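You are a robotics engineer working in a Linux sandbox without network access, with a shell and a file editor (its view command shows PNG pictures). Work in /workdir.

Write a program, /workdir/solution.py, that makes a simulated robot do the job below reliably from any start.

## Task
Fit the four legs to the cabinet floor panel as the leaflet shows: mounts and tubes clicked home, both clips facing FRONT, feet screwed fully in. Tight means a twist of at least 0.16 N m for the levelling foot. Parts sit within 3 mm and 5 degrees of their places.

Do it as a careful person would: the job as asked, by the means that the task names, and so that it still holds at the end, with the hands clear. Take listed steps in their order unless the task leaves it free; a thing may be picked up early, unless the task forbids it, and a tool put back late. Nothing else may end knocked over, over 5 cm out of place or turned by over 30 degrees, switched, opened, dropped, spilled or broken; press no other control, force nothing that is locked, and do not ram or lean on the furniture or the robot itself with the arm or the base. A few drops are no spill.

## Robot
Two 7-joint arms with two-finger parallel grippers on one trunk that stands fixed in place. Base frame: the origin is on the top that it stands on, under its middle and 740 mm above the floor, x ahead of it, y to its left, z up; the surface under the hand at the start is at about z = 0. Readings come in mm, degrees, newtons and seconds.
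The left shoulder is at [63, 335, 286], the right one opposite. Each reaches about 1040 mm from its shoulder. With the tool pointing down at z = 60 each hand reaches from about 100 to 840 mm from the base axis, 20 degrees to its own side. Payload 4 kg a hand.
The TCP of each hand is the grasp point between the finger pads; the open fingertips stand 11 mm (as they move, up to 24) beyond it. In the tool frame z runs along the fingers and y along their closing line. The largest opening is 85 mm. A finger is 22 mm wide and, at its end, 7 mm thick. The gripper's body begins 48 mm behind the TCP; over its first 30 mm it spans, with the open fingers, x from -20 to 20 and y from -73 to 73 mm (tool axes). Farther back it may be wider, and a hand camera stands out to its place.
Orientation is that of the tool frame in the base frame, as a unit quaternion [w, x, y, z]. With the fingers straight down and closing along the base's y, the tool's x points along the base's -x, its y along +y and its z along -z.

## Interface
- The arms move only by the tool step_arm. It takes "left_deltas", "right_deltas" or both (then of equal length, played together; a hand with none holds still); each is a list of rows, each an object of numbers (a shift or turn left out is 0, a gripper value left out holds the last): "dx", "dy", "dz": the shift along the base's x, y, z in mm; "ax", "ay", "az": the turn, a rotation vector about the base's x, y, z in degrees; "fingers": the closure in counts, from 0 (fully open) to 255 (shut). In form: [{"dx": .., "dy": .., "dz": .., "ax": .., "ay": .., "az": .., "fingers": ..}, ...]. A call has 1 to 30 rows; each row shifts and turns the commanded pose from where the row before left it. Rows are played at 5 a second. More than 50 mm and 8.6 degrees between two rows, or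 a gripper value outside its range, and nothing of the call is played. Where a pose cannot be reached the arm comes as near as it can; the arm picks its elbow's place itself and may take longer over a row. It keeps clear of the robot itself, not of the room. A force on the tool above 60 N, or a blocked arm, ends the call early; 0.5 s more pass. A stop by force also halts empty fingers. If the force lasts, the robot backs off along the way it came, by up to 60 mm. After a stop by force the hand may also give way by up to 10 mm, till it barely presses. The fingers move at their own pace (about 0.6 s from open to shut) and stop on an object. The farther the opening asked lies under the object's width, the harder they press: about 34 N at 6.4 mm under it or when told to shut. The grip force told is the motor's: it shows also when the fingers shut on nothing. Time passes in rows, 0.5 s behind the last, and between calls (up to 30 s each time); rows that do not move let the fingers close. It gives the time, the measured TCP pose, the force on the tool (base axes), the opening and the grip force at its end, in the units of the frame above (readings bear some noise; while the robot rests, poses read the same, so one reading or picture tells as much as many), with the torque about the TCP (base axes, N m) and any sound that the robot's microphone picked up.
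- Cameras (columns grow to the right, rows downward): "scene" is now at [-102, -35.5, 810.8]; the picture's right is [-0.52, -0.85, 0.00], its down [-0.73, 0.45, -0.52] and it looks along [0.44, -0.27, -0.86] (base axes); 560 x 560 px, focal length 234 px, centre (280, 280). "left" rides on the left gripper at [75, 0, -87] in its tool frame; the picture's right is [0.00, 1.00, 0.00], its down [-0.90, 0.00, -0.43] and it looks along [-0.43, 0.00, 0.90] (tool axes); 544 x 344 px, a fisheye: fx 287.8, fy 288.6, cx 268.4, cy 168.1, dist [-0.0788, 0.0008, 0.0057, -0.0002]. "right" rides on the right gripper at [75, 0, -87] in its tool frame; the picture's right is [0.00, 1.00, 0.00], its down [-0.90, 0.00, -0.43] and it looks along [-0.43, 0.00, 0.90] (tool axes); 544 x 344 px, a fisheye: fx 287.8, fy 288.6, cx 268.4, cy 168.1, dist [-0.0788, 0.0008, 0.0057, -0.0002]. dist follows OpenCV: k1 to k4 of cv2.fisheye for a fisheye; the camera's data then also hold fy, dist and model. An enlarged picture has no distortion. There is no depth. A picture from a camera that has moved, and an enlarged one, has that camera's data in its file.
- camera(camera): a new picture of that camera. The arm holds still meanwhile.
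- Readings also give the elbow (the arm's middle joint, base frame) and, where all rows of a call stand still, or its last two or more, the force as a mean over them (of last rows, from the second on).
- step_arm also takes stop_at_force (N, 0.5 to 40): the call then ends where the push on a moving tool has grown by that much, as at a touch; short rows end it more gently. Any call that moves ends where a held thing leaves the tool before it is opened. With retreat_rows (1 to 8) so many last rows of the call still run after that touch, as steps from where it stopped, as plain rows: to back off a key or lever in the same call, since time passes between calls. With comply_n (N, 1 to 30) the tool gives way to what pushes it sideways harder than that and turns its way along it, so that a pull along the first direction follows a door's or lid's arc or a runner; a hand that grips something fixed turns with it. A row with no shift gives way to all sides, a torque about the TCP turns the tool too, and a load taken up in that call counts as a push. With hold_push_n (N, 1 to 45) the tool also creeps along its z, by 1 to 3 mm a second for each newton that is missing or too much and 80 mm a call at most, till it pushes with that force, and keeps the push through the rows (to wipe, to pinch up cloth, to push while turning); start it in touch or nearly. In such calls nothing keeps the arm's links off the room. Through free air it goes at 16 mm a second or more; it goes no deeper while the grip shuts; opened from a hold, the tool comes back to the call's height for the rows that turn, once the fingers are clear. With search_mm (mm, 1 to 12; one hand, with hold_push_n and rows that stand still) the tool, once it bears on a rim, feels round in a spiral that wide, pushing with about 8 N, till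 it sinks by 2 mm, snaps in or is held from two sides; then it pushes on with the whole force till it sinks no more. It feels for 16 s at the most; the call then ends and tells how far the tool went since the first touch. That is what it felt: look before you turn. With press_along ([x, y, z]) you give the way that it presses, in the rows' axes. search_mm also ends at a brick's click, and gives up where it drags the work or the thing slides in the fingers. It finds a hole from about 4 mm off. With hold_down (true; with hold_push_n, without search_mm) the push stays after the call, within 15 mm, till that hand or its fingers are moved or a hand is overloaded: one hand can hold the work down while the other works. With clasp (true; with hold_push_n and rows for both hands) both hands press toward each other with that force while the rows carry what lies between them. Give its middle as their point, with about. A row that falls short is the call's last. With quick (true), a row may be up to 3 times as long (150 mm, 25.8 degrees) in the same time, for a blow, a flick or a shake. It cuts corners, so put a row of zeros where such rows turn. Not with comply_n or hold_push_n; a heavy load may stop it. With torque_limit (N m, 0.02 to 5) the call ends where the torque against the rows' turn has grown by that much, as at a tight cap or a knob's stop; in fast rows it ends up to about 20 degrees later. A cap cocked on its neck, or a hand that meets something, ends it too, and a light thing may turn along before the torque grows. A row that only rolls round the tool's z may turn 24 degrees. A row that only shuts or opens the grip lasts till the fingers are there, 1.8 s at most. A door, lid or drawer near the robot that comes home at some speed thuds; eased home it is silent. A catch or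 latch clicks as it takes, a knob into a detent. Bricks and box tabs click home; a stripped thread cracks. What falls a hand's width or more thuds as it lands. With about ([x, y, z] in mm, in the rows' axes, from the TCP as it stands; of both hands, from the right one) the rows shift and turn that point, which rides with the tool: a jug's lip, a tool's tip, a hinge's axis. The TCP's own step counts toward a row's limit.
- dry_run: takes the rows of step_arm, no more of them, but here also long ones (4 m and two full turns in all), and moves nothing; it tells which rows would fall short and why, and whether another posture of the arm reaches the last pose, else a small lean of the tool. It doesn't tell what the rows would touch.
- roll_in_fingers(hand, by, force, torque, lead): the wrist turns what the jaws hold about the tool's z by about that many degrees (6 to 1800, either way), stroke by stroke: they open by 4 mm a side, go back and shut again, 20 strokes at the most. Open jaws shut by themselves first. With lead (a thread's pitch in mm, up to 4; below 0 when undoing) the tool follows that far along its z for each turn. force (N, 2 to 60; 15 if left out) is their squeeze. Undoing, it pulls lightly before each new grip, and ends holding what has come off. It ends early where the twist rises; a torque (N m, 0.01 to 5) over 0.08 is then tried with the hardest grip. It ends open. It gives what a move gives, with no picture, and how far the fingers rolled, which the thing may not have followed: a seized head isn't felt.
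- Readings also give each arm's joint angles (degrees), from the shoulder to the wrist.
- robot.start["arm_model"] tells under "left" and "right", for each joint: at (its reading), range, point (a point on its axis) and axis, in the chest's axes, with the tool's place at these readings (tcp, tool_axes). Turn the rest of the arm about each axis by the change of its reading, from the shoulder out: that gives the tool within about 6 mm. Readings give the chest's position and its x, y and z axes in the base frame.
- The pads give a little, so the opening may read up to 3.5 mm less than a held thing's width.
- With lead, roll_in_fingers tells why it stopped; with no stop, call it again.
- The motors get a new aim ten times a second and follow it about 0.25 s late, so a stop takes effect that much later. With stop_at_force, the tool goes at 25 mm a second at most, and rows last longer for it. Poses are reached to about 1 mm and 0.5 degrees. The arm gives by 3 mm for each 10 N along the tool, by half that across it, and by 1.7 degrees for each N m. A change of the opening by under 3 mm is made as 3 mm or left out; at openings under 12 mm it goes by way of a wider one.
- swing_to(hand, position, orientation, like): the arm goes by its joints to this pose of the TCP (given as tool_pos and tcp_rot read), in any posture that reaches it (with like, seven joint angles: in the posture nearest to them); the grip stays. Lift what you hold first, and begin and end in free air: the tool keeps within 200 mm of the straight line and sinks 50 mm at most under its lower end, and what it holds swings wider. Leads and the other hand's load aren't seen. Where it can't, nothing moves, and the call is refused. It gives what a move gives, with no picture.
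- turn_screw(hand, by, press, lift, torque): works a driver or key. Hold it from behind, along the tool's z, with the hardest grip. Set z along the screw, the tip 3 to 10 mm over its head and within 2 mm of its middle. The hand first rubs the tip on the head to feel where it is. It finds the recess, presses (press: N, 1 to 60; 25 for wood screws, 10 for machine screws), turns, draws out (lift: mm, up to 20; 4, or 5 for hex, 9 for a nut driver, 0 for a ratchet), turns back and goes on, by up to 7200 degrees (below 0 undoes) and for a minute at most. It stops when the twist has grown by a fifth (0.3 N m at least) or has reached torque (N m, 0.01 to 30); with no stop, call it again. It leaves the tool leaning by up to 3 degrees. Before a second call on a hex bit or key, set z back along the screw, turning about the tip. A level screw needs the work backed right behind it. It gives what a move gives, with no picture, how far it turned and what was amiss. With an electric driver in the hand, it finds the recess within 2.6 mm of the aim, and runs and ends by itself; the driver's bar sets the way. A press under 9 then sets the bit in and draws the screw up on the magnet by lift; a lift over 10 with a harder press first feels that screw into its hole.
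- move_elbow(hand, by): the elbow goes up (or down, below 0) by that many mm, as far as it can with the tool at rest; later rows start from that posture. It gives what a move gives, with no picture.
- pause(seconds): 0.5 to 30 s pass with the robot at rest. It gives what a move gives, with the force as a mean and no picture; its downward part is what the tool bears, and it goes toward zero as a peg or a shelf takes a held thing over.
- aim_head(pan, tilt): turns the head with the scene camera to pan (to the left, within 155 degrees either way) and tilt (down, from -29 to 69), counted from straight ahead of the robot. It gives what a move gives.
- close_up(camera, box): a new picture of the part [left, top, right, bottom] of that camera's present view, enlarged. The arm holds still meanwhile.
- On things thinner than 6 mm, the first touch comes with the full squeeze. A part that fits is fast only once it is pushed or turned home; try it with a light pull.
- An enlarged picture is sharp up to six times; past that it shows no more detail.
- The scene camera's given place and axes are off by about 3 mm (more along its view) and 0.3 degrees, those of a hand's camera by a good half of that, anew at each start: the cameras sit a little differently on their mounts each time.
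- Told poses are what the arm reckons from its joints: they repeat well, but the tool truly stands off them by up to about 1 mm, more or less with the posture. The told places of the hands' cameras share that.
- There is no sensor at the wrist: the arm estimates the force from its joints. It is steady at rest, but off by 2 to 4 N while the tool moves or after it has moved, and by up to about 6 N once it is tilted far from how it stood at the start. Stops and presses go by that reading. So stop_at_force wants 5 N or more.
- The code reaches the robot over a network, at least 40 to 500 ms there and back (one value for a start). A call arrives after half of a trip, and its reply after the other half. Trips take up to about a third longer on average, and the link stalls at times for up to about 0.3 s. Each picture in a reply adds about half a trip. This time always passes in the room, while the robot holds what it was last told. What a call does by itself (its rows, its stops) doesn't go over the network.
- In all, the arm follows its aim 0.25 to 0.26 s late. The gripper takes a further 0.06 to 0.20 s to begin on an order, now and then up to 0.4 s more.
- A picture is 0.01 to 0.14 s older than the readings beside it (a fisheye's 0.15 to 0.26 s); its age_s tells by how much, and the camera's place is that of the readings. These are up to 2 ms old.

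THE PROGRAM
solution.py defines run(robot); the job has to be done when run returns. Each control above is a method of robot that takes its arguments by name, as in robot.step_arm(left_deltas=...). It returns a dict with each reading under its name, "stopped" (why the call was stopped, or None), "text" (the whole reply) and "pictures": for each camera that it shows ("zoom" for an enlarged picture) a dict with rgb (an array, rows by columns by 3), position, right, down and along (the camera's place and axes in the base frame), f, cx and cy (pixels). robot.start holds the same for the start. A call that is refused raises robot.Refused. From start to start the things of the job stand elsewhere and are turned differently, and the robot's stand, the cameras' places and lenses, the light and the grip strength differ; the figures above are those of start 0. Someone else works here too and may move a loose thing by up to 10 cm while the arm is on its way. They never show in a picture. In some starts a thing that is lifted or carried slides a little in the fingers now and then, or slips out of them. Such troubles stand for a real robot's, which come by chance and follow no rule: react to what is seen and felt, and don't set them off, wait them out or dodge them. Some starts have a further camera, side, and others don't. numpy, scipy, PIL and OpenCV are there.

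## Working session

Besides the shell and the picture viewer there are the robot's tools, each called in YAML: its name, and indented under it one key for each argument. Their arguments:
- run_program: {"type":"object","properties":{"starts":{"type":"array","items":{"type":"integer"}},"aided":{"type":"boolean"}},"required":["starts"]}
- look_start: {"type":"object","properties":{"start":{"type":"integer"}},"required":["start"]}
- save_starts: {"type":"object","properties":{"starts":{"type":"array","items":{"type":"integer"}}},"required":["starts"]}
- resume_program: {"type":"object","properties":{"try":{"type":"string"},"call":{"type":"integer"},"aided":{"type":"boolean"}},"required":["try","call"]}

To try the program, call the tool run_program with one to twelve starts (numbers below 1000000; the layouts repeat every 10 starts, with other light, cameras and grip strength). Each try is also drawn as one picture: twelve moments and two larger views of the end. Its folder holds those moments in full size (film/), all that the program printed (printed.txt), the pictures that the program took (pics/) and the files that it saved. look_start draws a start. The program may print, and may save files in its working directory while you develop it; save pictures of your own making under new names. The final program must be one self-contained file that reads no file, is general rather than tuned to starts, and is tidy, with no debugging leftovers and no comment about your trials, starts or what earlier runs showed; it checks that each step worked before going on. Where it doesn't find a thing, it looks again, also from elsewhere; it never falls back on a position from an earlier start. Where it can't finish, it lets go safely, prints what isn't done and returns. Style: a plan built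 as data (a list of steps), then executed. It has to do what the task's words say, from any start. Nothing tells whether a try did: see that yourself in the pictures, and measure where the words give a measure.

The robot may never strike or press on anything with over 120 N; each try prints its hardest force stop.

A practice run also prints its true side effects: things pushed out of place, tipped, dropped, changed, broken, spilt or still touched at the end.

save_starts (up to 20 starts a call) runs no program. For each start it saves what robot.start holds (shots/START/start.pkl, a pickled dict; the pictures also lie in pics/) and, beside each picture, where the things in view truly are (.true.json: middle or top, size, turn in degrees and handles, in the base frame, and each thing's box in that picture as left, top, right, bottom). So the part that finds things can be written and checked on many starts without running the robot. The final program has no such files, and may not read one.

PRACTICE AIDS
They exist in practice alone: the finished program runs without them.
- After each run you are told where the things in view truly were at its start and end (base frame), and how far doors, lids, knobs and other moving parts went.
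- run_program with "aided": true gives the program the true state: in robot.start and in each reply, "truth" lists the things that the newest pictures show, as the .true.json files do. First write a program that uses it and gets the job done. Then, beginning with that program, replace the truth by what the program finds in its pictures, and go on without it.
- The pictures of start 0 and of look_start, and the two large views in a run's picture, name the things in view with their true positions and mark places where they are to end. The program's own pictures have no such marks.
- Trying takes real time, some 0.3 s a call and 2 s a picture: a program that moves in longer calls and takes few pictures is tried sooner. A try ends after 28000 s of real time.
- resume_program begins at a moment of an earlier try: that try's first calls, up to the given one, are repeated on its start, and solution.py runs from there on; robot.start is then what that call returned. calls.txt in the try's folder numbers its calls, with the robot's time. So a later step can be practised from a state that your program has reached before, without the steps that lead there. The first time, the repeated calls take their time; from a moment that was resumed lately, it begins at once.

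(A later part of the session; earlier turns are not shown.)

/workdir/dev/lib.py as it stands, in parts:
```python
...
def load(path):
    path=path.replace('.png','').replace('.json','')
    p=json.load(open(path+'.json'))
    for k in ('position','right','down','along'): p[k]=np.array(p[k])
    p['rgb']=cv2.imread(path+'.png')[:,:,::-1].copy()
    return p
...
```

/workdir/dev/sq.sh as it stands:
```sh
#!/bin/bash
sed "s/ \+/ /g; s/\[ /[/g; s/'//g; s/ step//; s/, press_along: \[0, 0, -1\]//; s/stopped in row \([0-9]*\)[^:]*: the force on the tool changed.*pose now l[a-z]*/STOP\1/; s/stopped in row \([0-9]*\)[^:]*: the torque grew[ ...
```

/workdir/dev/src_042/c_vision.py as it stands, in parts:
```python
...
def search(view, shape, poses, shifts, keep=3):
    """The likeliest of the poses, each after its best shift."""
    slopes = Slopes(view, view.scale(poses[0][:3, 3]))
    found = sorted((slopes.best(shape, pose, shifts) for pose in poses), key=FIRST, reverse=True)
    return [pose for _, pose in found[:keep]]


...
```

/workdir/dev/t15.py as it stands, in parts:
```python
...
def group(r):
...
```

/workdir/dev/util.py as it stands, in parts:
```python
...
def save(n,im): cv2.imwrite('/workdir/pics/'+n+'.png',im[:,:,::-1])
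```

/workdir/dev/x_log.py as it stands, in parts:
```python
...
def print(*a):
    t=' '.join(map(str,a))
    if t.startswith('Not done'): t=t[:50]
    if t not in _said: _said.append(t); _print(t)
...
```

```bash
cd /workdir; grep -n "refused" runs/044_start2[45]/log.txt | head -3 | cut -c1-200; tail -n 60 runs/044_start24/log.txt | dev/sq.sh 170 | head -48; tail -5 runs/044_start24/calls.txt | cut -c1-400
```

```text
 741.8 ===== slide the front right clip on call 335
 741.8 choose right [276.3 -302.3 38. -67.2 89.1 -157.6] grasp [0. -52. 0.] cost 137.4 
 741.8 TURN_OVER 
 755.8 #336 r 14 [59.9 -630. 329.8 -90.2 0.3 -0.2] F [0.2 0.1 -0.4] T [0.14, 0.12, -0.09] w 85.1 0 J -54 -2 35 104 1 78 -1 foot(91,-638,22)-178/0
 758.0 #337 swin r 0 {hand: right} [60.1 -629.9 329.8 -90.2 0.3 -0.2] F [-0.2 0.1 -0.2] T [0.1, 0.06, -0.13] w 85.1 0 J -67 -1 22 103 0 77 0 foot(91,-638,22)-178/0
 764.5 #338 l 28 [275.4 -271.8 103.6 -90.7 -68.4 1.2] F [-0.3 -1.1 -1.9] T [-0.27, 0.17, 0.13] w 56.3 0 J 16 79 -61 117 4 -39 69 clip(276,-286,42)1/90
 767.9 #339 move l 0 {hand: left, by: 162.64} [275.4 -272.2 103.7 -90.7 -68.4 1.2] F [0.2 -1.8 -2.3] T [-0.18, 0.2, 0.15] w 56.3 0 J 49 55 -9 118 34 -58 3 clip(276,-286,4
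 767.9 sight [276.7 -300.3 40. -67.3 89.1 -157.6] d [0.4 2. 2. 0. 0. -0.2] s 0.76 n 124
 769.6 #341 l 2 [277.2 -270. 96.1 -90.7 -68.4 1.2] F [0.9 -2.5 -1.9] T [-0.06, 0.2, 0.12] w 56.3 0 J 48 56 -9 118 34 -59 3 clip(276,-286,42)1/90
 772.7 #342 l 12 {stop_at_f: 12} [276.1 -270. 45.1 -90.7 -68.4 1.2] F [1. -1.8 -2. ] T [-0.12, 0.35, -0.02] w 56.3 0 J 49 64 -8 116 33 -63 7 clip(276,-286,42)1/90
 774.6 #343 l 1 [276.1 -270.2 45.6 -90.1 -68.2 0.5] F [1. -1.2 -1.5] T [-0.09, 0.3, -0.08] w 42.4 37 J 49 64 -8 115 33 -63 6 clip(276,-286,42)1/90
 776.7 #344 l 7 [275.9 -270.2 85.2 -90.1 -68.2 0.5] F [-1.2 -1.3 -2.3] T [-0.13, 0.1, 0.15] w 42.4 37 J 48 58 -9 117 34 -60 4 clip(276,-286,82)1/90
 776.7 LAY_DOWN 
 784.0 #345 l 30 [269. -283.4 89. 150. 22.6 -0.1] F [-0.2 -1.4 -2.2] T [0.23, -0.04, 0.17] w 42.4 37 J 101 54 43 80 152 -41 -28 clip(272,-285,73)-119/1
 785.0 #346 l 1 [269.1 -283.6 89.4 150.1 22.5 -0.1] F [-0.2 -1.5 -2.1] T [0.25, -0.04, 0.17] w 42.4 37 J 101 54 43 80 152 -41 -28 clip(272,-285,73)-119/1
 786.8 #347 move l 0 {hand: left, by: 37.46} [269. -283.7 89.5 150.1 22.5 -0.1] F [0.3 -0.1 -2.1] T [-0.05, -0.05, 0.05] w 42.4 37 J 94 50 28 79 172 -38 -43 clip(272,-285
 789.0 #348 l 6 {stop_at_f: 8} [268.6 -283.2 56.6 150.1 22.5 -0.1] F [1.5 -1.1 -2. ] T [0.08, 0.13, 0.05] w 42.4 37 J 97 54 33 81 162 -35 -36 clip(271,-285,40)-119/1
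 791.5 #349 l 9 {stop_at_f: 6} [269.6 -285. 49.5 149.6 22.7 0. ] F [-0.9 -1.2 -0.2] T [0.13, 0.11, -0.03] w 42.4 38 J 100 57 40 81 151 -36 -28 stopped in row 9 (left hand
 792.7 #350 l 1 [269.6 -285. 49.3 149.6 22.7 0. ] F [-0.4 -1.2 -1.2] T [0.13, 0.12, -0.04] w 54.4 0 J 100 57 40 81 151 -36 -28 clip(272,-287,33)-120/0
 794.6 #351 l 6 [269.9 -284.5 109.3 149.6 22.7 0. ] F [1. -0.8 -1.4] T [0.04, 0.22, -0.05] w 54.4 0 J 101 52 44 79 153 -43 -28 clip(272,-287,33)-120/0
 796.0 #352 l 1 [269.8 -284.6 109.5 149.6 22.7 0. ] F [0.8 -0.4 -1.3] T [-0.02, 0.21, -0.05] w 85.1 0 J 101 52 44 79 153 -43 -28 clip(272,-287,33)-120/0
 799.3 #353 l 13 [276. -284.9 197.9 -135.2 -15.1 -0.1] F [-1.8 -0.3 -2. ] T [-0.06, -0.11, 0.07] w 85.1 0 J 82 53 47 55 128 -84 -87 clip(272,-287,33)-120/0
 801.4 #354 move l 0 {hand: left, by: 32.96} [276.1 -284.9 198.2 -135.2 -15.1 -0.1] F [0.5 -0.5 -1.5] T [-0.05, 0.21, 0.0] w 85.1 0 J 70 48 15 54 153 -75 -98 clip(272,-28
 805.7 #356 l 23 [345.2 -275.2 195.8 -42.2 -6.6 -0.2] F [0.2 -1.4 -1.7] T [0.18, 0.15, -0.05] w 85.1 0 J 89 68 91 50 105 -97 -175 OOR tube(356,-286,73)0/0 ount(356,-286,2
 805.7 locate clip [274.3 -287.1 34.8] -> [275.6 -289.1 37.1] lean 1 s 0.87 5s clip(272,-287,33)-120/0
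 805.7 ===== slide the front right clip on call 356
 805.7 choose right [275.8 -289. 21.1 -29.8 -0.1 0.8] grasp [0. 22. 0.] cost 10.3 
 816.6 #357 l 28 [272.4 541.9 330.1 44.8 0.1 0.1] F [-0.1 -0.4 -0.4] T [0.07, -0.1, -0.11] w 85.1 0 J 25 38 119 104 147 -95 -127 
 819.1 #358 move l 0 {hand: left, by: 93.61} [272.3 542.2 330.4 45.2 0.1 0.1] F [0.3 0.3 -0.2] T [-0.05, -0.07, 0.12] w 85.1 0 J 55 9 113 104 171 -79 -165 
 819.1 ===== slide the front right clip on call 358
 819.1 choose right [275.8 -289. 21.1 -29.8 -0.1 0.8] grasp [0. 22. 0.] cost 10.3 
 820.7 #359 l 3 [272.3 542.3 329.4 44.7 0.1 0.3] F [0.7 0.5 -0.5] T [-0.07, -0.08, 0.02] w 85.1 0 J 52 10 112 104 170 -79 -162 
 820.7 ===== slide the front right clip on call 359
 820.7 choose right [275.8 -289. 21.1 -29.8 -0.1 0.8] grasp [0. 22. 0.] cost 10.3 
 822.3 #360 l 3 [272.7 541.9 329.9 45.2 -0. -0.3] F [1.8 -0.8 -1.3] T [0.15, 0.27, 0.06] w 85.1 0 J 49 12 111 104 167 -80 -160 
 822.3 ===== slide the front right clip on call 360
 822.3 choose right [275.8 -289. 21.1 -29.8 -0.1 0.8] grasp [0. 22. 0.] cost 10.3 
 824.0 #361 l 3 [272. 542. 329.9 45.2 -0. -0.3] F [0.5 -0.5 -0.3] T [0.08, 0.06, 0.0] w 85.1 0 J 46 14 111 104 165 -80 -157 
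 825.4 #362 move l 0 {hand: left, by: 15.6} [271.9 542.2 329.9 45.2 -0. -0.3] F [0. -0.2 -1.4] T [-0.01, 0.05, 0.01] w 85.1 0 J 58 8 115 104 172 -78 -166 
 825.4 ===== slide the front right clip on call 362
 825.4 choose right [275.8 -289. 21.1 -29.8 -0.1 0.8] grasp [0. 22. 0.] cost 10.3 
 827.1 #363 l 3 [272. 542. 329.9 44.7 0. 0.3] F [-0.4 -2.1 -1.3] T [0.2, 0.05, -0.02] w 85.1 0 J 56 9 114 104 171 -78 -164 
 827.1 ===== slide the front right clip on call 363
 827.1 choose right [275.8 -289. 21.1 -29.8 -0.1 0.8] grasp [0. 22. 0.] cost 10.3 
 828.7 #364 l 3 [273. 542. 330.6 45.2 0. 0.3] F [-0.1 -0.7 -0.9] T [0.04, 0.19, 0.0] w 85.1 0 J 51 11 111 104 169 -79 -162 
 828.7 ===== slide the front right clip on call 364
 828.7 choose right [275.8 -289. 21.1 -29.8 -0.1 0.8] grasp [0. 22. 0.] cost 10.3 
 830.4 #365 l 3 [272.2 542.7 330.5 45.2 -0.2 -0.2] F [-0.5 -1. -0.3] T [0.11, 0.05, -0.02] w 85.1 0 J 48 13 111 104 167 -80 -159 
367 833.5 s move_elbow
368 835.1 s step_arm
369 836.8 s step_arm
370 838.4 s step_arm
371 839.9 s move_elbow
```

```bash
cd /workdir; grep -n "swing_to" runs/044_start25/calls.txt | cut -c1-330; grep -h "swin " runs/04[0-4]*/log.txt | dev/sq.sh 150 | head -30
```

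```text
4:4 15.1 s swing_to
12:12 35.3 s swing_to
24:24 62.1 s swing_to
144:144 290.9 s swing_to
253:253 544.3 s swing_to
327:327 698.5 s swing_to
713:713 1351.6 s swing_to
835:835 1704.1 s swing_to
1037:1037 2055.7 s swing_to
1053:1053 2094.8 s swing_to
1069:1069 2139.8 s swing_to
1139:1139 2338.8 s swing_to
1183:1183 2450.5 s swing_to
1266:1266 2697.1 s swing_to
1299:1299 2787.2 s swing_to
1315:1315 2826.4 s swing_to
1329:1329 2866.1 s swing_to
1399:1399 3075.2 s swing_to
1412:1412 3113.9 s swing_to
1435:1435 3179.8 s swing_to
1457:1457 3232.9 s swing_to
1539:1539 3464.6 s swing_to
1566:1566 3542.9 s swing_to
1582:1582 3581.1 s swing_to
1596:1596 3620.2 s swing_to
1674:1674 3844.4 s swing_to
1791:1791 4163.6 s swing_to
1808:1808 4214.3 s swing_to
1831:1831 4283.9 s swing_to
1847:1847 4323.0 s swing_to
1861:1861 4362.1 s swing_to
1926:1926 4558.0 s swing_to
1944:1944 4611.9 s swing_to
1967:1967 4681.6 s swing_to
1983:1983 4721.1 s swing_to
1999:1999 4766.9 s swing_to
2068:2068 4967.4 s swing_to
2105:2105 5071.6 s swing_to
2117:2117 5096.0 s swing_to
2168:2168 5236.4 s swing_to
2195:2195 5315.2 s swing_to
2212:2212 5365.8 s swing_to
2235:2235 5434.9 s swing_to
2251:2251 5474.4 s swing_to
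2337:2337 5724.6 s swing_to
2364:2364 5803.2 s swing_to
2380:2380 5841.9 s swing_to
2469:2469 6092.6 s swing_to
2509:2509 6193.0 s swing_to
2591:2591 6421.8 s swing_to
2639:2639 6545.9 s swing_to
2710:2710 6745.7 s swing_to
2728:2728 6795.6 s swing_to
2748:2748 6849.6 s swing_to
 15.0 #4 swin l 0 {hand: left} [272.9 541.8 330. 44.7 0.2 -0.2] F [0.1 0.2 -1. ] T [-0.12, 0.04, 0.07] w 85.1 0 J -27 -1 17 103 0 77 0 
 65.1 #27 swin l 0 {hand: left} [271.8 542.2 328.5 44.6 -0.4 -0. ] F [0.6 -1. -0.9] T [0.13, 0.02, 0.23] w 85.1 0 J -35 -1 9 104 0 77 0 
 160.0 #74 swin r 0 {hand: right} [59.7 -629.1 330. -90. 0.2 0. ] F [0.3 -0.3 -0.5] T [0.1, -0.08, -0.06] w 62.4 0 J -71 -1 18 103 0 77 0 
 288.4 #136 swin l 0 {hand: left} [272.6 542. 330.5 44.8 0.3 0.2] F [0.8 -0.6 -0.5] T [0.06, 0.15, 0.03] w 62.4 0 J -28 -1 16 103 0 78 0 
 521.3 #251 swin l 0 {hand: left} [272.1 541.9 330.6 44.9 0.2 -0.3] F [0.6 -1.3 -1. ] T [0.13, 0.17, 0.14] w 85.1 0 J -38 -1 6 103 0 77 0 
 6.4 #2 swin r 0 {hand: right} [58.7 -630.2 329.8 -90. 0.3 -0.2] F [-0.4 0.3 1.4] T [0.07, -0.21, 0.09] w 85.0 0 J -81 -1 9 103 0 78 0 
 17.4 #5 swin l 0 {hand: left} [271.6 542.3 330.1 45. -0.1 -0. ] F [-0.5 0.1 -0.5] T [0.11, 0.13, 0.07] w 85.0 0 J -39 -1 5 103 0 77 0 
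 81.4 #33 swin l 0 {hand: left} [272.5 541.8 329.5 44.8 0.1 0.1] F [-0.9 2.3 1.4] T [-0.27, 0.06, -0.01] w 85.0 0 J -32 -1 12 103 0 77 0 
 196.2 #83 swin r 0 {hand: right} [59.5 -631. 330.9 -90.2 0.2 0.1] F [0. 1.5 0.5] T [-0.23, -0.2, 0.08] w 85.0 0 J -73 -1 16 103 0 78 0 
 252.3 #103 swin l 0 {hand: left} [271.9 542.4 331. 44.8 0. 0.3] F [-0.6 2.2 0.4] T [-0.37, 0.24, 0.02] w 84.6 0 J -27 -1 17 103 0 77 0 
 507.3 #234 swin r 0 {hand: right} [59.2 -630.4 330.1 -90. -0.1 -0.4] F [0.7 0.6 1. ] T [0.01, -0.11, 0.18] w 85.0 0 J -73 -1 16 103 0 77 0 
 805.2 #341 swin r 0 {hand: right} [59.9 -629.8 330.4 -89.8 0.1 0.1] F [0.3 0.6 -0.4] T [0.06, -0.2, 0.11] w 56.6 0 J -70 -1 19 103 0 77 0 
1138.3 #461 swin l 0 {hand: left} [271.4 542.5 329.7 45. 0.2 0.2] F [-0.7 0.5 1.2] T [-0.06, 0.04, -0.06] w 85.0 0 J -37 -1 7 103 0 77 0 
1201.7 #479 swin l 0 {hand: left} [271.8 542.5 330.3 45.1 -0.2 -0.2] F [-0.7 -0.2 0.7] T [0.29, 0.09, 0.14] w 85.0 0 J -33 -1 12 103 0 77 0 
1309.3 #511 swin l 0 {hand: left} [271.6 542. 330.3 44.7 -0.3 -0.1] F [-0.4 0.2 0.8] T [0.17, 0.23, -0.07] w 54.2 0 J -46 -1 -1 103 0 77 0 
1424.3 #560 swin r 0 {hand: right} [59.8 -629.5 330.3 -90.3 0.1 0.1] F [-0.7 -0.8 0.1] T [0.12, -0.31, 0.11] w 84.6 0 J -74 -1 15 103 0 77 0 
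1539.8 #615 swin r 0 {hand: right} [58.9 -630.6 330.5 -90. 0.5 -0.2] F [0.7 -0.2 1. ] T [0.06, 0.05, 0.08] w 67.9 0 J -66 -1 23 103 0 78 0 
 5.3 #2 swin r 0 {hand: right} [60.1 -630. 329.3 -89.8 -0. 0.2] F [2. 1. -2.1] T [-0.28, 0.1, -0.19] w 85.1 0 J -80 -1 9 103 0 77 0 
 16.7 #5 swin l 0 {hand: left} [271.7 542.2 329.6 45. 0. -0.1] F [0.4 1.1 0.6] T [-0.18, -0.06, -0.04] w 85.1 0 J -32 -1 12 103 0 77 0 
 51.8 #21 swin l 0 {hand: left} [271.8 542.3 328.8 44.7 -0.4 -0.3] F [0.4 0.4 -0.1] T [-0.02, 0.05, -0.03] w 85.1 0 J -38 -1 6 103 0 77 0 
 214.7 #104 swin r 0 {hand: right} [59.4 -629. 329.2 -89.8 0.2 -0.4] F [1.4 -0.5 0.9] T [0.0, 0.01, -0.41] w 62.5 0 J -79 -1 10 103 0 77 0 
 405.4 #199 swin r 0 {hand: right} [59.2 -629.1 329.7 -89.8 0.2 0. ] F [0.4 -0.1 -0.3] T [-0.22, 0.03, -0.25] w 85.1 0 J -67 -1 22 103 0 77 0 
 490.7 #230 swin r 0 {hand: right} [60.4 -629.7 330.4 -89.8 -0.1 0.1] F [0. 1.2 -0.8] T [-0.26, -0.18, -0.23] w 85.1 0 J -70 -1 19 103 0 77 0 
 610.9 #290 swin r 0 {hand: right} [59.7 -629.5 330. -90.2 0.2 -0. ] F [2. 1.4 1.5] T [-0.39, 0.1, -0.26] w 56.3 0 J -67 -1 22 103 0 77 0 
 728.6 #331 swin r 0 {hand: right} [58.6 -630.7 329.6 -89.7 0.2 0. ] F [-0.3 1.3 1.5] T [-0.36, 0.05, -0.3] w 85.1 0 J -71 -1 18 103 0 77 0 
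 853.8 #383 swin l 0 {hand: left} [271.7 541.9 330.3 45. 0.2 -0.2] F [-0.2 0.1 0. ] T [-0.01, -0.03, -0.25] w 85.1 0 J -33 -1 11 103 0 78 0 
 942.7 #409 swin r 0 {hand: right} [59.8 -629.7 329.6 -90. 0.2 -0.2] F [-0.5 -0.3 0.7] T [0.09, -0.1, -0.26] w 85.1 0 J -79 -1 10 103 0 77 0 
1057.3 #446 swin l 0 {hand: left} [272.2 542.4 329.4 45.1 0.1 0.1] F [0.6 0. 1.2] T [0.06, -0.04, -0.19] w 54.3 0 J -38 -1 6 103 0 77 0 
1131.1 #468 swin r 0 {hand: right} [59.2 -630. 329.7 -90.2 -0.2 -0.2] F [0.7 0.8 -0.4] T [-0.25, 0.28, -0.22] w 85.1 0 J -78 -1 11 103 0 77 0 
1354.4 #578 swin r 0 {hand: right} [59.7 -630.2 330.6 -90.2 -0. -0.3] F [1.4 -0.5 -0.2] T [0.04, 0.12, -0.36] w 68.9 0 J -73 -1 15 103 0 77 0 
```

```bash
cd /workdir; ls shots | head -30; ls shots/9 shots/9/pics 2>/dev/null; cat dev/x_res.py; python3 - <<'E'
from PIL import Image
import glob
ims=[Image.open(f'/workdir/shots/{s}/pics/000_scene.png') for s in (9,2,4)]
W=Image.new('RGB',(560*3,560))
for i,m in enumerate(ims): W.paste(m,(560*i,0))
W.save('/workdir/pics/m1.png')
E
```

```text
0
1
2
3
4
5
6
7
8
9
shots/9:
pics
start.pkl

shots/9/pics:
000_left.json
000_left.png
000_left.true.json
000_right.json
000_right.png
000_right.true.json
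000_scene.json
000_scene.png
000_scene.true.json
000_side.json
000_side.png
000_side.true.json
def _resume(robot):
    pics={}
    for n in ('right','left'): pics[n]=robot.camera(camera=n)['pictures'][n]
    robot.start['pictures']=pics
    if 'arm_model' not in robot.start: robot.start['arm_model']=MODEL
    return Job(robot)
```

View /workdir/pics/m1.png

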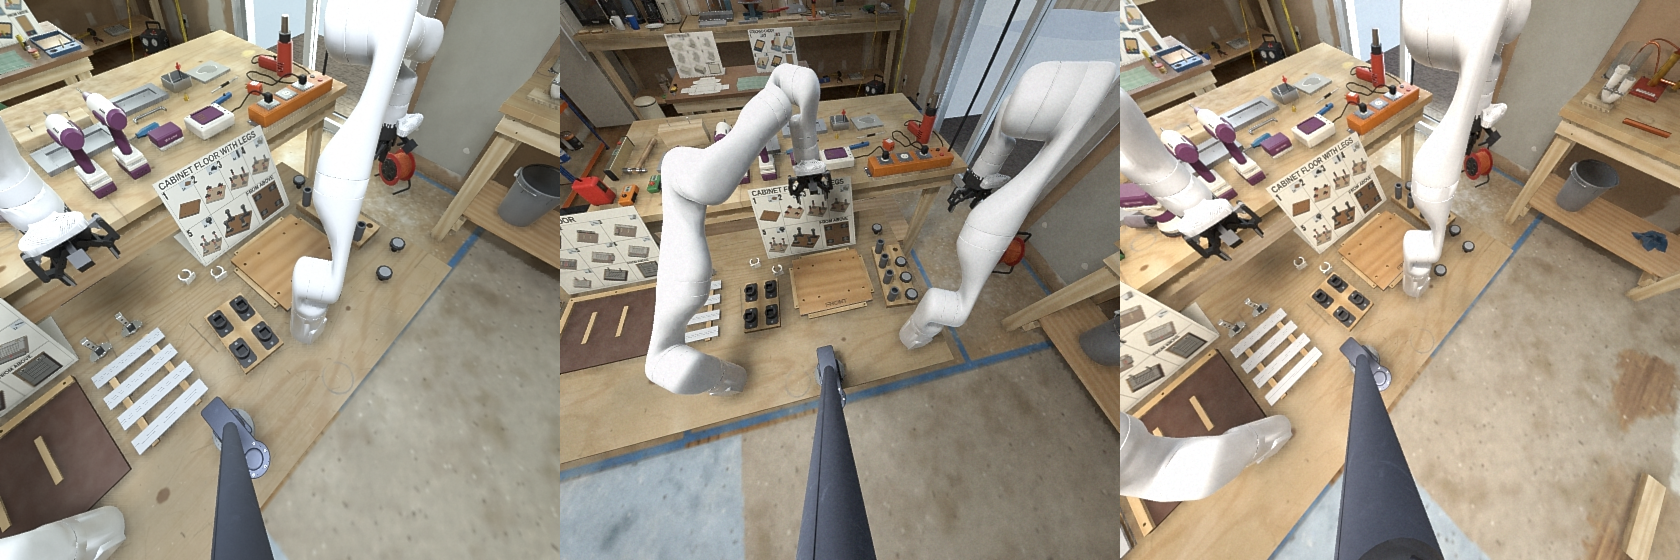

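```bash
cd /workdir; python3 - <<'E'
import re,glob
for f in sorted(glob.glob('runs/044_start*/log.txt')):
    L=open(f).read().splitlines(); cur=[]; 
    for l in L:
        m=re.search(r'#(\d+) (\w+) \w (\d+) (\{.*?\})? *\[([^\]]*)\] F \[[^\]]*\] T \[([^\]]*)\] w ([\d.]+) (\d+)',l)
        if m:
            yaw=float(m.group(5).split()[3]); tz=float(m.group(6).split(',')[2])
            if m.group(2)=='paus': cur.append('%.1f:%.2f%s'%(yaw,tz,'' if float(m.group(7))<56 else 'o'))
        if 'pop' in l: cur.append('POP')
        m=re.search(r'stroke \((\w+), (\w+)\) turned (\d+)',l.replace('np.',''))
        if m:
            if m.group(1)=='True': print(f[10:17],m.group(2)[0],m.group(3),' '.join(cur))
            cur=[]
E
```

```text
tart21/ F 1023 25.2:0.01o 7.8:0.36 7.3:0.34 6.9:0.34 6.5:0.33 5.8:0.32 5.5:0.30 5.0:0.23 4.4:0.25 4.0:0.22 3.7:0.19 3.0:0.21 2.4:0.18 2.1:0.10o
tart21/ F 1084 25.4:0.04o 15.5:0.27 15.4:0.38 14.9:0.38 14.5:0.35 14.1:0.31 13.6:0.29 13.2:0.29 12.5:0.23 12.2:0.20 11.6:0.25 11.2:0.30 10.4:0.28 10.1:0.01o
tart21/ T 1088 25.3:0.13o 22.6:0.29 22.5:0.38 22.3:0.49 21.9:0.55 21.4:0.61 21.3:0.06o
tart21/ F 976 
tart21/ F 1078 25.2:0.11o 19.8:0.34 19.7:0.48 19.1:0.48 18.5:0.47 17.9:0.42 17.9:0.41 17.2:0.43 16.8:0.40 16.2:0.45 15.7:0.49 15.2:0.50 14.7:0.49 14.4:0.20o
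tart21/ T 1085 25.1:0.05o 17.9:0.22 17.9:0.32 17.7:0.44 17.1:0.54 17.1:0.05o
tart21/ F 318 
tart21/ F 1083 25.5:-0.03o 22.0:0.30 22.0:0.39 21.5:0.46 21.7:0.16o
tart21/ T 1087 25.5:0.16o 23.3:0.23 23.3:0.29 22.8:0.50 22.7:0.55 22.3:0.70 22.3:0.02o
tart21/ F 1077 25.0:0.03o 19.8:0.25 19.6:0.37 19.1:0.38 18.4:0.38 18.3:0.39 17.7:0.48 17.1:0.39 16.6:0.38 15.9:0.38 15.9:0.37 15.4:0.34 14.8:0.35 14.4:0.05o
tart21/ F 1084 24.6:0.05o 23.3:0.25 23.2:0.36 22.8:0.43 22.3:0.45 21.9:0.46 21.1:0.46 20.7:0.44 20.3:0.45 19.8:0.39 19.3:0.38 18.9:0.35 18.4:0.31 18.2:0.01o
tart21/ F 1086 25.0:0.06o 24.1:0.24 24.0:0.36 23.5:0.47 23.1:0.52 23.3:0.22o
tart21/ T 1087 25.1:0.11o 24.4:0.30 24.4:0.37 24.1:0.49 23.8:0.58 23.7:0.21o
tart23/ T 1084 25.2:0.01o 7.9:0.17 7.9:0.27 7.5:0.38 7.3:0.45 7.0:0.60 7.0:-0.01o
tart23/ F 1077 25.4:0.06o 20.2:0.16 20.1:0.26 19.5:0.28 19.0:0.34 18.5:0.33 17.9:0.33 17.9:0.34 17.1:0.24 16.7:0.22 16.3:0.24 15.7:0.16 15.4:0.20 15.3:-0.01o
tart23/ F 1084 25.1:0.00o 24.1:0.27 24.0:0.42 23.5:0.39 23.1:0.34 22.6:0.34 22.3:0.28 21.7:0.22 21.2:0.21 20.7:0.18 20.3:0.30 19.8:0.28 19.3:0.35 19.0:0.18o
tart23/ T 1086 25.4:0.10o 24.4:0.19 24.4:0.29 24.1:0.37 23.8:0.48 23.5:0.52 23.3:0.62 23.4:-0.10o
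tart23/ F 1075 25.9:-0.09o 22.3:0.05 22.0:0.19 21.3:0.21 21.2:0.18 20.5:0.24 19.9:0.23 19.7:0.26 19.1:0.16 18.4:0.17 18.2:0.17 17.6:0.09 17.0:0.11 16.4:-0.06o
tart23/ T 1087 25.7:0.00o 14.3:0.25 14.1:0.35 13.8:0.41 13.3:0.52 13.3:0.06o
tart23/ F 538 
tart23/ T 1086 26.1:-0.20o 17.7:0.04 17.6:0.13 17.2:0.24 17.0:0.34 16.9:-0.13o
tart25/ T 1083 24.9:-0.12o 6.5:-0.02 6.4:0.21 6.3:0.25 6.0:0.42 6.0:-0.20o
tart25/ T 1084 24.7:-0.18o 6.7:-0.01 6.7:0.07 6.3:0.24 5.8:0.35 5.7:-0.11o
tart25/ T 1086 24.6:-0.03o 6.7:0.12 6.4:0.24 6.2:0.34 5.7:0.40 5.3:0.53 5.3:0.02o
tart27/ F 1080 25.0:-0.02o 15.4:0.13 15.3:0.27 14.8:0.28 14.4:0.30 13.9:0.29 13.4:0.32 13.0:0.30 12.6:0.33 11.8:0.31 11.3:0.33 10.8:0.27 10.3:0.25 10.0:0.07o
tart27/ T 1084 25.0:-0.11o 24.1:0.03 24.0:0.11 23.7:0.24 23.2:0.24 22.8:0.23 22.4:0.20 22.0:0.32 21.5:0.43 21.4:-0.02o
tart27/ F 1083 25.1:-0.13o 14.3:-0.03 14.1:0.09 13.6:0.10 13.1:0.24 12.6:0.26 12.2:0.20 11.6:0.22 11.1:0.22 10.6:0.20 10.1:0.22 9.6:0.22 9.1:0.30 8.8:0.05o
tart27/ T 1085 25.0:-0.07o 23.9:0.07 23.8:0.17 23.4:0.30 23.0:0.40 23.0:-0.13o
tart27/ F 1059 25.3:-0.07o 16.8:0.26 16.3:0.26 15.9:0.26 15.4:0.05 14.9:0.00 14.5:-0.16 14.1:-0.07 13.4:0.00 13.0:0.12 12.6:0.10 11.9:0.03 11.5:0.16 10.8:0.07o
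tart27/ T 1091 25.7:0.11o 17.6:0.25 17.4:0.40 17.1:0.47 16.8:0.53 16.6:0.57 16.7:-0.02o
tart27/ F 1078 25.1:-0.03o 17.7:0.24 17.6:0.40 17.0:0.28 16.6:0.32 16.0:0.28 15.5:0.29 14.9:0.27 14.5:0.23 14.5:0.22 13.4:0.01 13.2:0.12 12.7:0.19 12.5:-0.06o
tart27/ T 1086 25.0:-0.10o 17.5:0.18 17.4:0.25 17.2:0.38 17.0:0.01o
tart29/ F 1094 24.1:-0.20o 19.2:0.05 19.2:0.15 18.6:0.28 18.9:0.00o
tart29/ T 1100 24.2:-0.12o 18.9:0.17 18.6:0.35 18.4:-0.14o
tart29/ F 1083 24.3:-0.12o 6.9:0.08 6.5:0.35 6.4:0.03o
tart29/ T 1085 24.1:-0.18o 23.5:-0.01 23.4:0.05 23.1:0.18 22.7:0.30 22.5:-0.14o
tart29/ T 1081 24.6:-0.23o 16.1:-0.06 15.9:0.09 15.7:0.13 15.1:0.15 14.5:0.12 14.0:0.14 13.6:0.12 13.1:0.16 12.8:0.17 12.3:0.17 11.8:0.16 11.4:0.21 11.0:-0.21o
tart29/ F 1082 24.2:-0.07o 13.4:0.14 13.3:0.21 12.9:0.23 12.4:0.27 11.9:0.23 11.5:0.22 10.9:0.20 10.6:0.27 9.6:0.19 9.1:0.13 8.5:0.19 8.0:0.13 8.1:-0.12o
tart29/ T 1084 24.1:-0.09o 22.8:0.15 22.6:0.31 22.6:0.35 22.3:0.49 22.3:-0.10o
```

```bash
cd /workdir; ls runs/044_start20 | grep -v "^[olfv][0-9]" ; ls runs/044_start20/film | tail -4; grep -n "INJECT\|locate" runs/044_start20/log.txt | dev/sq.sh 200; ls runs/044_start20/l*.pkl; grep -n "slipped\|INJECT\|thud\|=====" runs/044_start25/log.txt | dev/sq.sh 150 | sed -n '/front left foot/,$p' | head -12
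```

```text
calls.txt
film
film.png
log.txt
pics
printed.txt
solution.py
08_246s.png
09_308s.png
10_365s.png
11_464s.png
105: 206.8 INJECT mount lift [200. -94.2 70.6]
115: 221.8 locate mount [193.5 -96.5 28. ] -> [194. -95.5 31.2] lean 0 s 0.79 5s ount(194,-96,28)24/0
152: 288.6 INJECT tube way [344.9 -486.3 201.2]
162: 308.2 locate tube [258.5 -521.7 28. ] -> [271.6 -525.6 18.2] lean 93 s 0.59 5s tube(257,-525,17)-92/90
runs/044_start20/l111.pkl
runs/044_start20/l153.pkl
785:1305.0 ===== set the front left foot in call 693
798:1333.1 #706 r 5 [373.1 -480.2 118.4 -90.2 -0.1 0.1] F [-2.2 1.6 -0.5] T [-0.11, -0.26, -0.25] w 0.0 30 J -5 22 26 121 -15 38 -48 heard: thud, thud
904:1675.1 ===== set the front left foot in call 827
928:1730.9 ===== screw the front left foot tight call 850
1115:1992.4 ===== set the front right foot in call 1012
1129:2023.2 ===== set the front right foot in call 1026
1246:2394.3 ===== set the front right foot in call 1159
1360:2750.0 ===== set the front right foot in call 1288
1480:3143.8 ===== set the front right foot in call 1424
1595:3505.6 ===== set the front right foot in call 1555
1717:3898.3 ===== set the front right foot in call 1693
1828:4246.8 ===== set the front right foot in call 1820
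```

```bash
cd /workdir; sed -n 785,800p runs/044_start25/log.txt | dev/sq.sh 200; sed -n 896,906p runs/044_start25/log.txt | dev/sq.sh 200; cd dev; sed -n 1,60p lib.py; python3 - <<'E'
import pickle,cv2,numpy as np
d=pickle.load(open('/workdir/runs/044_start20/l153.pkl','rb'))
ims=[cv2.imdecode(v['jpg'],1)[:,:,::-1] for v in d['views']]
ims=[cv2.resize(i,(600,600)) for i in ims]
cv2.imwrite('/workdir/pics/m1.png',np.hstack(ims))
E
```

```text
1305.0 ===== set the front left foot in call 693
1306.2 #694 r 1 [406.8 -224.1 183.7 4.8 0.2 -0.4] F [-2.3 0.3 -1.7] T [0.0, -0.29, -0.31] w 85.2 0 J 14 16 -3 112 1 51 -13 ount(407,-224,28)-90/0 tube(407,-224,73)-92/0 foot(407,-224,119)-177/0
1310.7 #695 r 19 [230.4 -42.9 168.4 135.2 -14.9 0.1] F [-0.4 0.1 0.4] T [0.12, 0.07, -0.1] w 85.2 0 J 8 21 -47 120 0 43 81 clip(241,-34,62)-90/0 tube(247,-34,73)0/0 ount(247,-34,28)90/0
1316.1 #697 r 23 [230.7 -40.1 168.7 -30.2 0. 0.1] F [-0.5 1.9 0.5] T [-0.18, 0.0, -0.16] w 85.2 0 J 58 14 0 118 0 46 -89 clip(241,-34,62)-90/0 tube(247,-34,73)0/0 ount(247,-34,28)90/0
1316.1 face_clip yaw 0.3 s 0.89 n 270
1316.1 choose right [368.2 -473.8 -0. 0. -0. 0. ] grasp [-90. -0. 0.] cost 0.9 
1320.5 #699 r 1 [230.5 -40.1 168.6 -30.1 0. 0.1] F [-1.3 2.3 -0.2] T [-0.25, -0.13, -0.14] w 68.0 0 J 58 14 0 118 0 46 -89 clip(241,-34,62)-90/0 tube(247,-34,73)0/0 ount(247,-34,28)90/0
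1323.9 #700 r 14 [367.8 -474.4 110.4 -89.9 -0. 0. ] F [-2. 3. -0.5] T [-0.42, -0.17, -0.02] w 68.0 0 J -5 22 25 123 -16 36 -47 foot(373,-480,22)-106/0
1323.9 sight [373.5 -479.6 -0.1 0. 0. 0. ] d [5.3 -5.9 -0.1 0. 0. 0. ] s 0.92 n 147
1325.2 #702 r 2 [373.3 -478.9 102. -89.8 -0.1 -0.1] F [-2.1 0.7 1.2] T [0.02, -0.14, 0.0] w 68.0 0 J -6 24 24 122 -17 35 -46 foot(373,-480,22)-106/0
1328.2 #703 r 12 {stop_at_f: 12} [373.6 -480.3 52.1 -89.9 -0.2 -0. ] F [-1.3 1.6 2.4] T [-0.12, -0.13, -0.05] w 68.0 0 J -11 31 19 124 -22 26 -41 foot(373,-480,22)-106/0
1329.9 #704 r 1 [373.4 -480.4 52.1 -90.2 -0.2 0. ] F [-1.1 1.3 2.2] T [-0.07, -0.07, -0.07] w 51.6 39 J -11 31 19 124 -22 26 -41 foot(373,-480,22)-106/1
1331.5 #705 r 7 [373.2 -480.3 88.5 -90.2 -0.1 0.2] F [-1.6 1.5 -1.1] T [-0.11, -0.11, -0.27] w 4.0 2 J -8 26 23 123 -18 33 -45 stopped in row 6 (right hand): the held thing left the tool; the comma 
1333.1 #706 r 5 [373.1 -480.2 118.4 -90.2 -0.1 0.1] F [-2.2 1.6 -0.5] T [-0.11, -0.26, -0.25] w 0.0 30 J -5 22 26 121 -15 38 -48 heard: thud, thud 
1333.1 LOOK_ROUND foot 
1334.6 #707 r 1 [373.1 -480.3 118.4 -90.2 -0.1 0.1] F [-2.2 1.6 -0.5] T [-0.12, -0.26, -0.24] w 85.2 0 J -5 22 26 121 -15 38 -48 
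1659.6 #820 move r 0 {hand: right, by: 19.8} [276.7 -438.1 275.5 29.7 0.3 -0.2] F [-2.3 0.9 0.6] T [-0.05, -0.26, -0.21] w 85.2 0 J 28 -12 45 120 9 68 42 
1659.6 blobs foot 251,69/563 316,-940/inf 542,-930/inf 591,-864/inf 515,-856/inf
1664.0 #822 r 9 [551.1 -465.5 286.4 60.2 -15. -0. ] F [-2.5 1.6 -1.1] T [-0.07, -0.25, -0.25] w 85.2 0 J 1 30 43 78 -35 82 104 
1665.5 #823 move r 0 {hand: right, by: 15.29} [551. -465.5 286.7 60.1 -15. -0. ] F [-2.4 1.2 -1.1] T [-0.05, -0.24, -0.31] w 85.2 0 J -9 27 24 77 -26 78 97 
1665.5 blobs foot 552,-601/216 737,-623/392 208,124/627 965,-1258/inf -292,-539/inf
1672.8 #825 r 23 [522. -561.2 274.3 -104.8 -0.2 -0.3] F [-1.4 0.8 -0.5] T [-0.09, -0.21, -0.16] w 85.2 0 J 6 41 67 73 -37 88 -49 
1675.1 #826 move r 0 {hand: right, by: 52.24} [522.2 -561.4 274.4 -104.8 -0.2 -0.1] F [-2.7 1.6 0.6] T [-0.19, -0.36, -0.22] w 85.2 0 J -13 30 23 73 -11 78 -69 
1675.1 blobs foot 308,-616/151 -10,-538/388 -12,-649/422 913,-893/inf 744,-739/inf
1675.1 ===== set the front left foot in call 827
1683.6 #828 r 30 [265.1 -44.8 173.6 123.6 -14.3 -0.2] F [-0.7 0.9 1.5] T [-0.03, -0.04, -0.11] w 85.2 0 J 3 22 -49 118 4 42 70 clip(241,-34,62)-90/0 tube(247,-34,73)0/0 ount(247,-34,28)90/0
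1684.8 #829 r 3 [230.3 -43.7 168.7 135. -15.2 0.2] F [-1. 2.7 0.5] T [-0.15, -0.05, 0.0] w 85.2 0 J 3 23 -53 120 5 43 76 clip(241,-34,62)-90/0 tube(247,-34,73)0/0 ount(247,-34,28)90/0
import glob,sys,json,time,os
import numpy as np, cv2
np.set_printoptions(suppress=True,precision=2,linewidth=200)
for f in sorted(glob.glob('/workdir/dev/src/[a-y]_*.py')):
    exec(compile(open(f).read(),f,'exec'))
def load(path):
    path=path.replace('.png','').replace('.json','')
    p=json.load(open(path+'.json'))
    for k in ('position','right','down','along'): p[k]=np.array(p[k])
    p['rgb']=cv2.imread(path+'.png')[:,:,::-1].copy()
    return p
def overlay(view,items,size=540,crop=True,gamma=0.7,text=''):
    im=(255*(view.picture['rgb']/255.)**gamma).astype(np.uint8)
    E=[view.edges(s,p) for s,p in items]
    allp=np.vstack([e[1] for e in E]+[np.zeros((0,2))])
    if crop and len(allp)>3:
        c=(allp.max(0)+allp.min(0))/2; h=(allp.max(0)-allp.min(0)).max()*0.6
    else: c=view.size/2; h=view.size.max()/2
    k=size/(2*h); M=np.array([[k,0,size/2-k*c[0]],[0,k,size/2-k*c[1]]])
    out=cv2.warpAffine(im,M,(size,size),flags=cv2.INTER_CUBIC)
    for (rows,px,n) in E:
        for r,p in zip(rows,px):
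            q=M@np.r_[p,1]
            cv2.circle(out,(int(q[0]*16),int(q[1]*16)),18,[(0,255,0),(255,0,0),(0,128,255)][int(r[9])],-1,cv2.LINE_AA,4)
    cv2.putText(out,text,(3,14),0,0.45,(255,255,0),1,cv2.LINE_AA)
    return out
def sheet(name,ims,cols=4):
    h=max(i.shape[0] for i in ims); w=max(i.shape[1] for i in ims)
    W=np.zeros((h*((len(ims)+cols-1)//cols),w*cols,3),np.uint8)
    for k,i in enumerate(ims): W[h*(k//cols):h*(k//cols)+i.shape[0],w*(k%cols):w*(k%cols)+i.shape[1]]=i
    cv2.imwrite('/workdir/pics/'+name+'.png',W[:,:,::-1])
def show(T): return np.r_[T[:3,3],angles(T)]
import pickle
def loadv(f,load=False):
    d=pickle.load(open(f,'rb')); p=dict(d['picture']); p['rgb']=cv2.imdecode(d['jpg'],1)
    v=View(p,None,[(finger_shape(d['width']),d['tool'])]); v.pose=d['pose']; return v,d
def loadf(f):
    d=pickle.load(open(f,'rb')); vs=[]
    for v in d['views']:
        p=dict(v['picture']); p['rgb']=cv2.imdecode(v['jpg'],1)
        bl=[({k.name:k.shape for k in KINDS}.get(n) or finger_shape(85),q) for n,q in v['blockers']]
        if v.get('leaflet') is not None: bl.append((LEAFLET,v['leaflet']))
        vs.append(View(p,v['pose'],bl))
    return vs,d
def near(view,p,half=70,size=260,text=''):
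    im=(255*(view.picture['rgb']/255.)**0.7).astype(np.uint8); p=np.array(p,float)
    c=view.project(p); h=half*view.scale(p); k=size/(2*h)
    out=cv2.warpAffine(im,np.array([[k,0,size/2-k*c[0]],[0,k,size/2-k*c[1]]]),(size,size),flags=cv2.INTER_CUBIC)
    cv2.putText(out,text,(3,14),0,0.45,(255,255,0),1,cv2.LINE_AA); return out
def agree(view,shape,pose,size=380,text=''):
    rows,px,n=view.edges(shape,pose); sc=view.scale(pose[:3,3]); off,st=view.steps(rows,px,n,1.0*sc,sc)
    ag=np.max(st*np.exp(-0.5*(off/sc/0.5)**4),1)
    im=(255*(view.picture['rgb']/255.)**0.7).astype(np.uint8)
    c=(px.max(0)+px.min(0))/2; h=(px.max(0)-px.min(0)).max()*0.6; k=size/(2*h); M=np.array([[k,0,size/2-k*c[0]],[0,k,size/2-k*c[1]]])
    out=cv2.warpAffine(im,M,(size,size),flags=cv2.INTER_CUBIC)
    for a,p in zip(ag,px):
        q=M@np.r_[p,1]; cv2.circle(out,(int(q[0]*16),int(q[1]*16)),20,(int(255*(1-a)),int(255*a),0),-1,cv2.LINE_AA,4)
    cv2.putText(out,text,(3,14),0,0.45,(255,255,0),1,cv2.LINE_AA); return out
def gim(g,size=380,marks=()):
    s=g.signs; im=np.dstack([np.clip(s,0,1)*255,np.clip(s,0,1)*255,np.clip(-s/0.4,0,1)*140]).astype(np.uint8); k=size/len(s)
```

View /workdir/pics/m1.png

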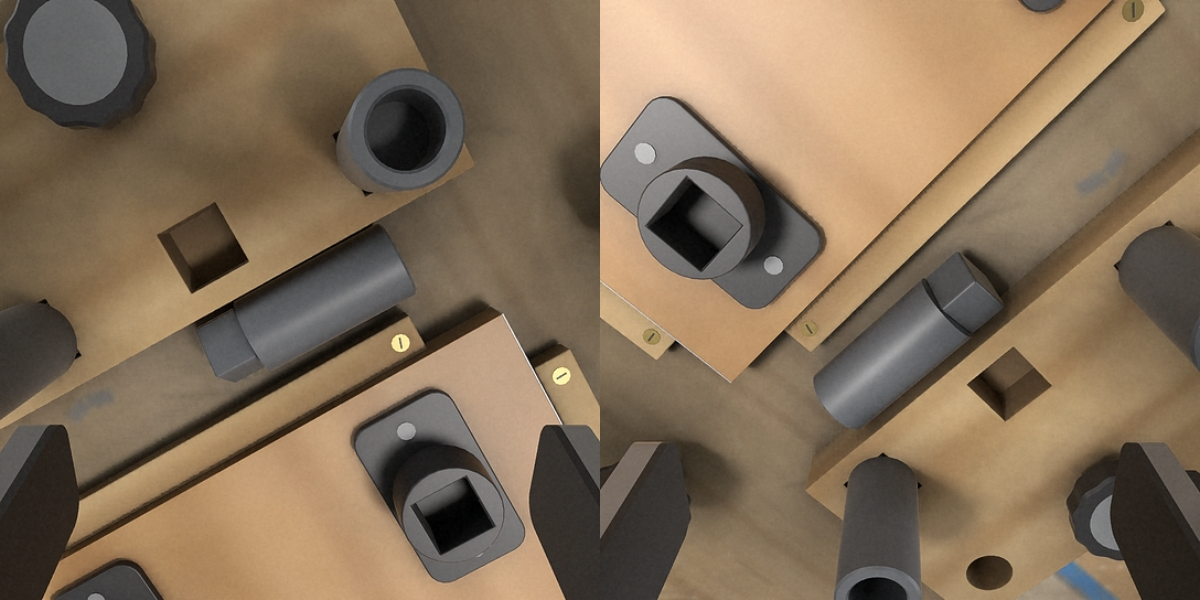

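```bash
cd /workdir; for r in 040 041 042 043 044; do echo "$r drops $(cat runs/${r}_*/printed.txt | grep -c 'slipped out') runs $(ls -d runs/${r}_* | wc -l)"; done; grep -l "Not done" runs/04[0-4]_*/printed.txt | while read f; do echo "$f: $(grep -B1 'Not done' $f | head -1 | cut -c1-120)"; done; cat runs/04[0-4]_*/printed.txt | grep 'slipped out' | sed 's/.*: the //' | sort | uniq -c; grep -h "locate tube" runs/0[34]*/log.txt | dev/sq.sh 140 | awk '{print $4,$5,$12,$13,$14,$15,$16,$17}' | tail -50
```

```text
040 drops 0 runs 1
041 drops 22 runs 10
042 drops 26 runs 8
043 drops 27 runs 8
044 drops 26 runs 7
runs/041_start10/printed.txt: slide the front right clip on: no free way for the left hand
runs/041_start13/printed.txt: click the front right tube home: the tube cannot be reached
runs/041_start14/printed.txt: click the front right tube home: no free way for the right hand
runs/041_start15/printed.txt: click the front right mount home: the mount cannot be reached
runs/041_start17/printed.txt: click the front right tube home: no free way for the right hand
runs/041_start19/printed.txt: slide the front right clip on: no clip was found
runs/042_start13/printed.txt: set the back left foot in: no free way for the left hand
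runs/042_start14/printed.txt: click the back right tube home: no free way for the right hand
runs/042_start15/printed.txt: set the front right foot in: no foot was found
runs/042_start17/printed.txt: set the front left foot in: no free way for the right hand
runs/042_start19/printed.txt: click the front right tube home: no tube was found
runs/043_start13/printed.txt: set the front right foot in: the foot cannot be reached
runs/043_start16/printed.txt: slide the front right clip on: the fingers missed the clip
runs/044_start20/printed.txt: click the front right tube home: the tube cannot be reached
runs/044_start24/printed.txt: slide the front right clip on: swing_to was refused: it found no way there; nothing moved
runs/044_start25/printed.txt: set the front right foot in: no foot was found
     21 clip slipped out of the fingers
     21 foot slipped out of the fingers
     37 mount slipped out of the fingers
     22 tube slipped out of the fingers
[427. -410.4 lean 108 s 0.24 4s 
[490.8 -803.5 ] lean 17 s 0.00 4s
[531.5 -848.1 lean 112 s 0.00 4s 
[564.8 -916.8 ] lean 63 s 0.00 3s
[251.4 -413.3 lean 164 s 0.00 5s 
[406.7 -591.9 lean 69 s 0.25 4s 
[426.8 -409.7 lean 98 s 0.00 4s 
[525.6 267.8 lean 168 s 0.00 4s 
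[488.2 -801.5 lean 162 s 0.00 4s foot(495,-775,22)-43/0
[554.3 -904.8 lean 37 s 0.00 4s 
[251.4 -413.3 lean 161 s 0.00 4s 
[406.3 -591.3 lean 72 s 0.23 5s 
[412.4 -393.9 lean 119 s 0.30 4s 
[524.6 277.8 lean 162 s 0.00 5s 
[489.2 -802.8 lean 162 s 0.00 4s foot(495,-775,22)-43/0
[555.8 -907.8 lean 32 s 0.00 3s 
[251.4 -413.3 lean 159 s 0.00 4s 
[406.4 -591.5 ] lean 89 s 0.27 5s
[412.7 -394. lean 121 s 0.29 5s 
[524.3 268.2 lean 165 s 0.00 4s 
[489.2 -802.3 lean 161 s 0.00 3s foot(495,-775,22)-43/0
[531.3 -846.7 lean 114 s 0.00 4s 
[563.8 -914.5 lean 63 s 0.00 3s 
[251.4 -413.3 lean 160 s 0.00 4s 
[406.4 -591.3 lean 173 s 0.00 5s 
[413. -394.7 lean 120 s 0.30 5s 
[489.2 -802.1 lean 162 s 0.00 3s foot(495,-775,22)-43/0
[554.3 -904.7 lean 34 s 0.00 3s 
[279.1 -308.5 ] lean 66 s 0.65 8s
[288.5 -283.4 65 s 0.58 5s tube(291,-270,42)-122/66 
[241.1 -393.3 lean 88 s 0.55 5s tube(243,-393,36)164/90
[279.2 -474.9 179 s 0.73 8s tube(272,-483,64)130/180 
[279.2 -474.9 90 s 0.62 9s tube(295,-466,36)-30/90 
[290.3 -350.4 lean 0 s 0.63 6s tube(293,-355,55)-91/0
[492.6 -321.5 lean 0 s 0.63 6s tube(497,-324,64)-87/0
[275.4 -559.3 lean 0 s 0.71 7s tube(290,-546,55)-90/0
[388.6 -196.3 lean 90 s 0.72 4s tube(393,-192,36)-38/90
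[373.8 -79.1 0 s 0.64 5s tube(375,-82,64)-26/0 
[253.5 -622.2 lean 98 s 0.56 7s tube(257,-623,36)-6/89
[274. -385.4 180 s 0.84 5s tube(273,-389,64)71/180 
[274. -385.4 90 s 0.75 5s tube(279,-370,36)150/90 
[258.5 -521.7 lean 93 s 0.59 5s tube(257,-525,17)-92/90
[194.7 -310.2 lean 100 s 0.73 3s tube(198,-310,24)-180/100
[372.7 -272.3 93 s 0.71 3s tube(371,-255,36)-180/90 
[431. -455.4 lean 0 s 0.73 7s tube(439,-442,55)-88/0
[176.3 -602.1 lean 2 s 0.57 5s tube(170,-608,55)-95/0
[335.2 -247.6 lean 88 s 0.63 4s tube(336,-246,36)-92/90
[321.1 -31. 0 s 0.77 2s tube(319,-30,64)35/0 
[216.5 -528.7 lean 0 s 0.61 6s tube(209,-542,55)-93/0
[233.5 -375.1 ] lean 1 s 0.69 7s
```

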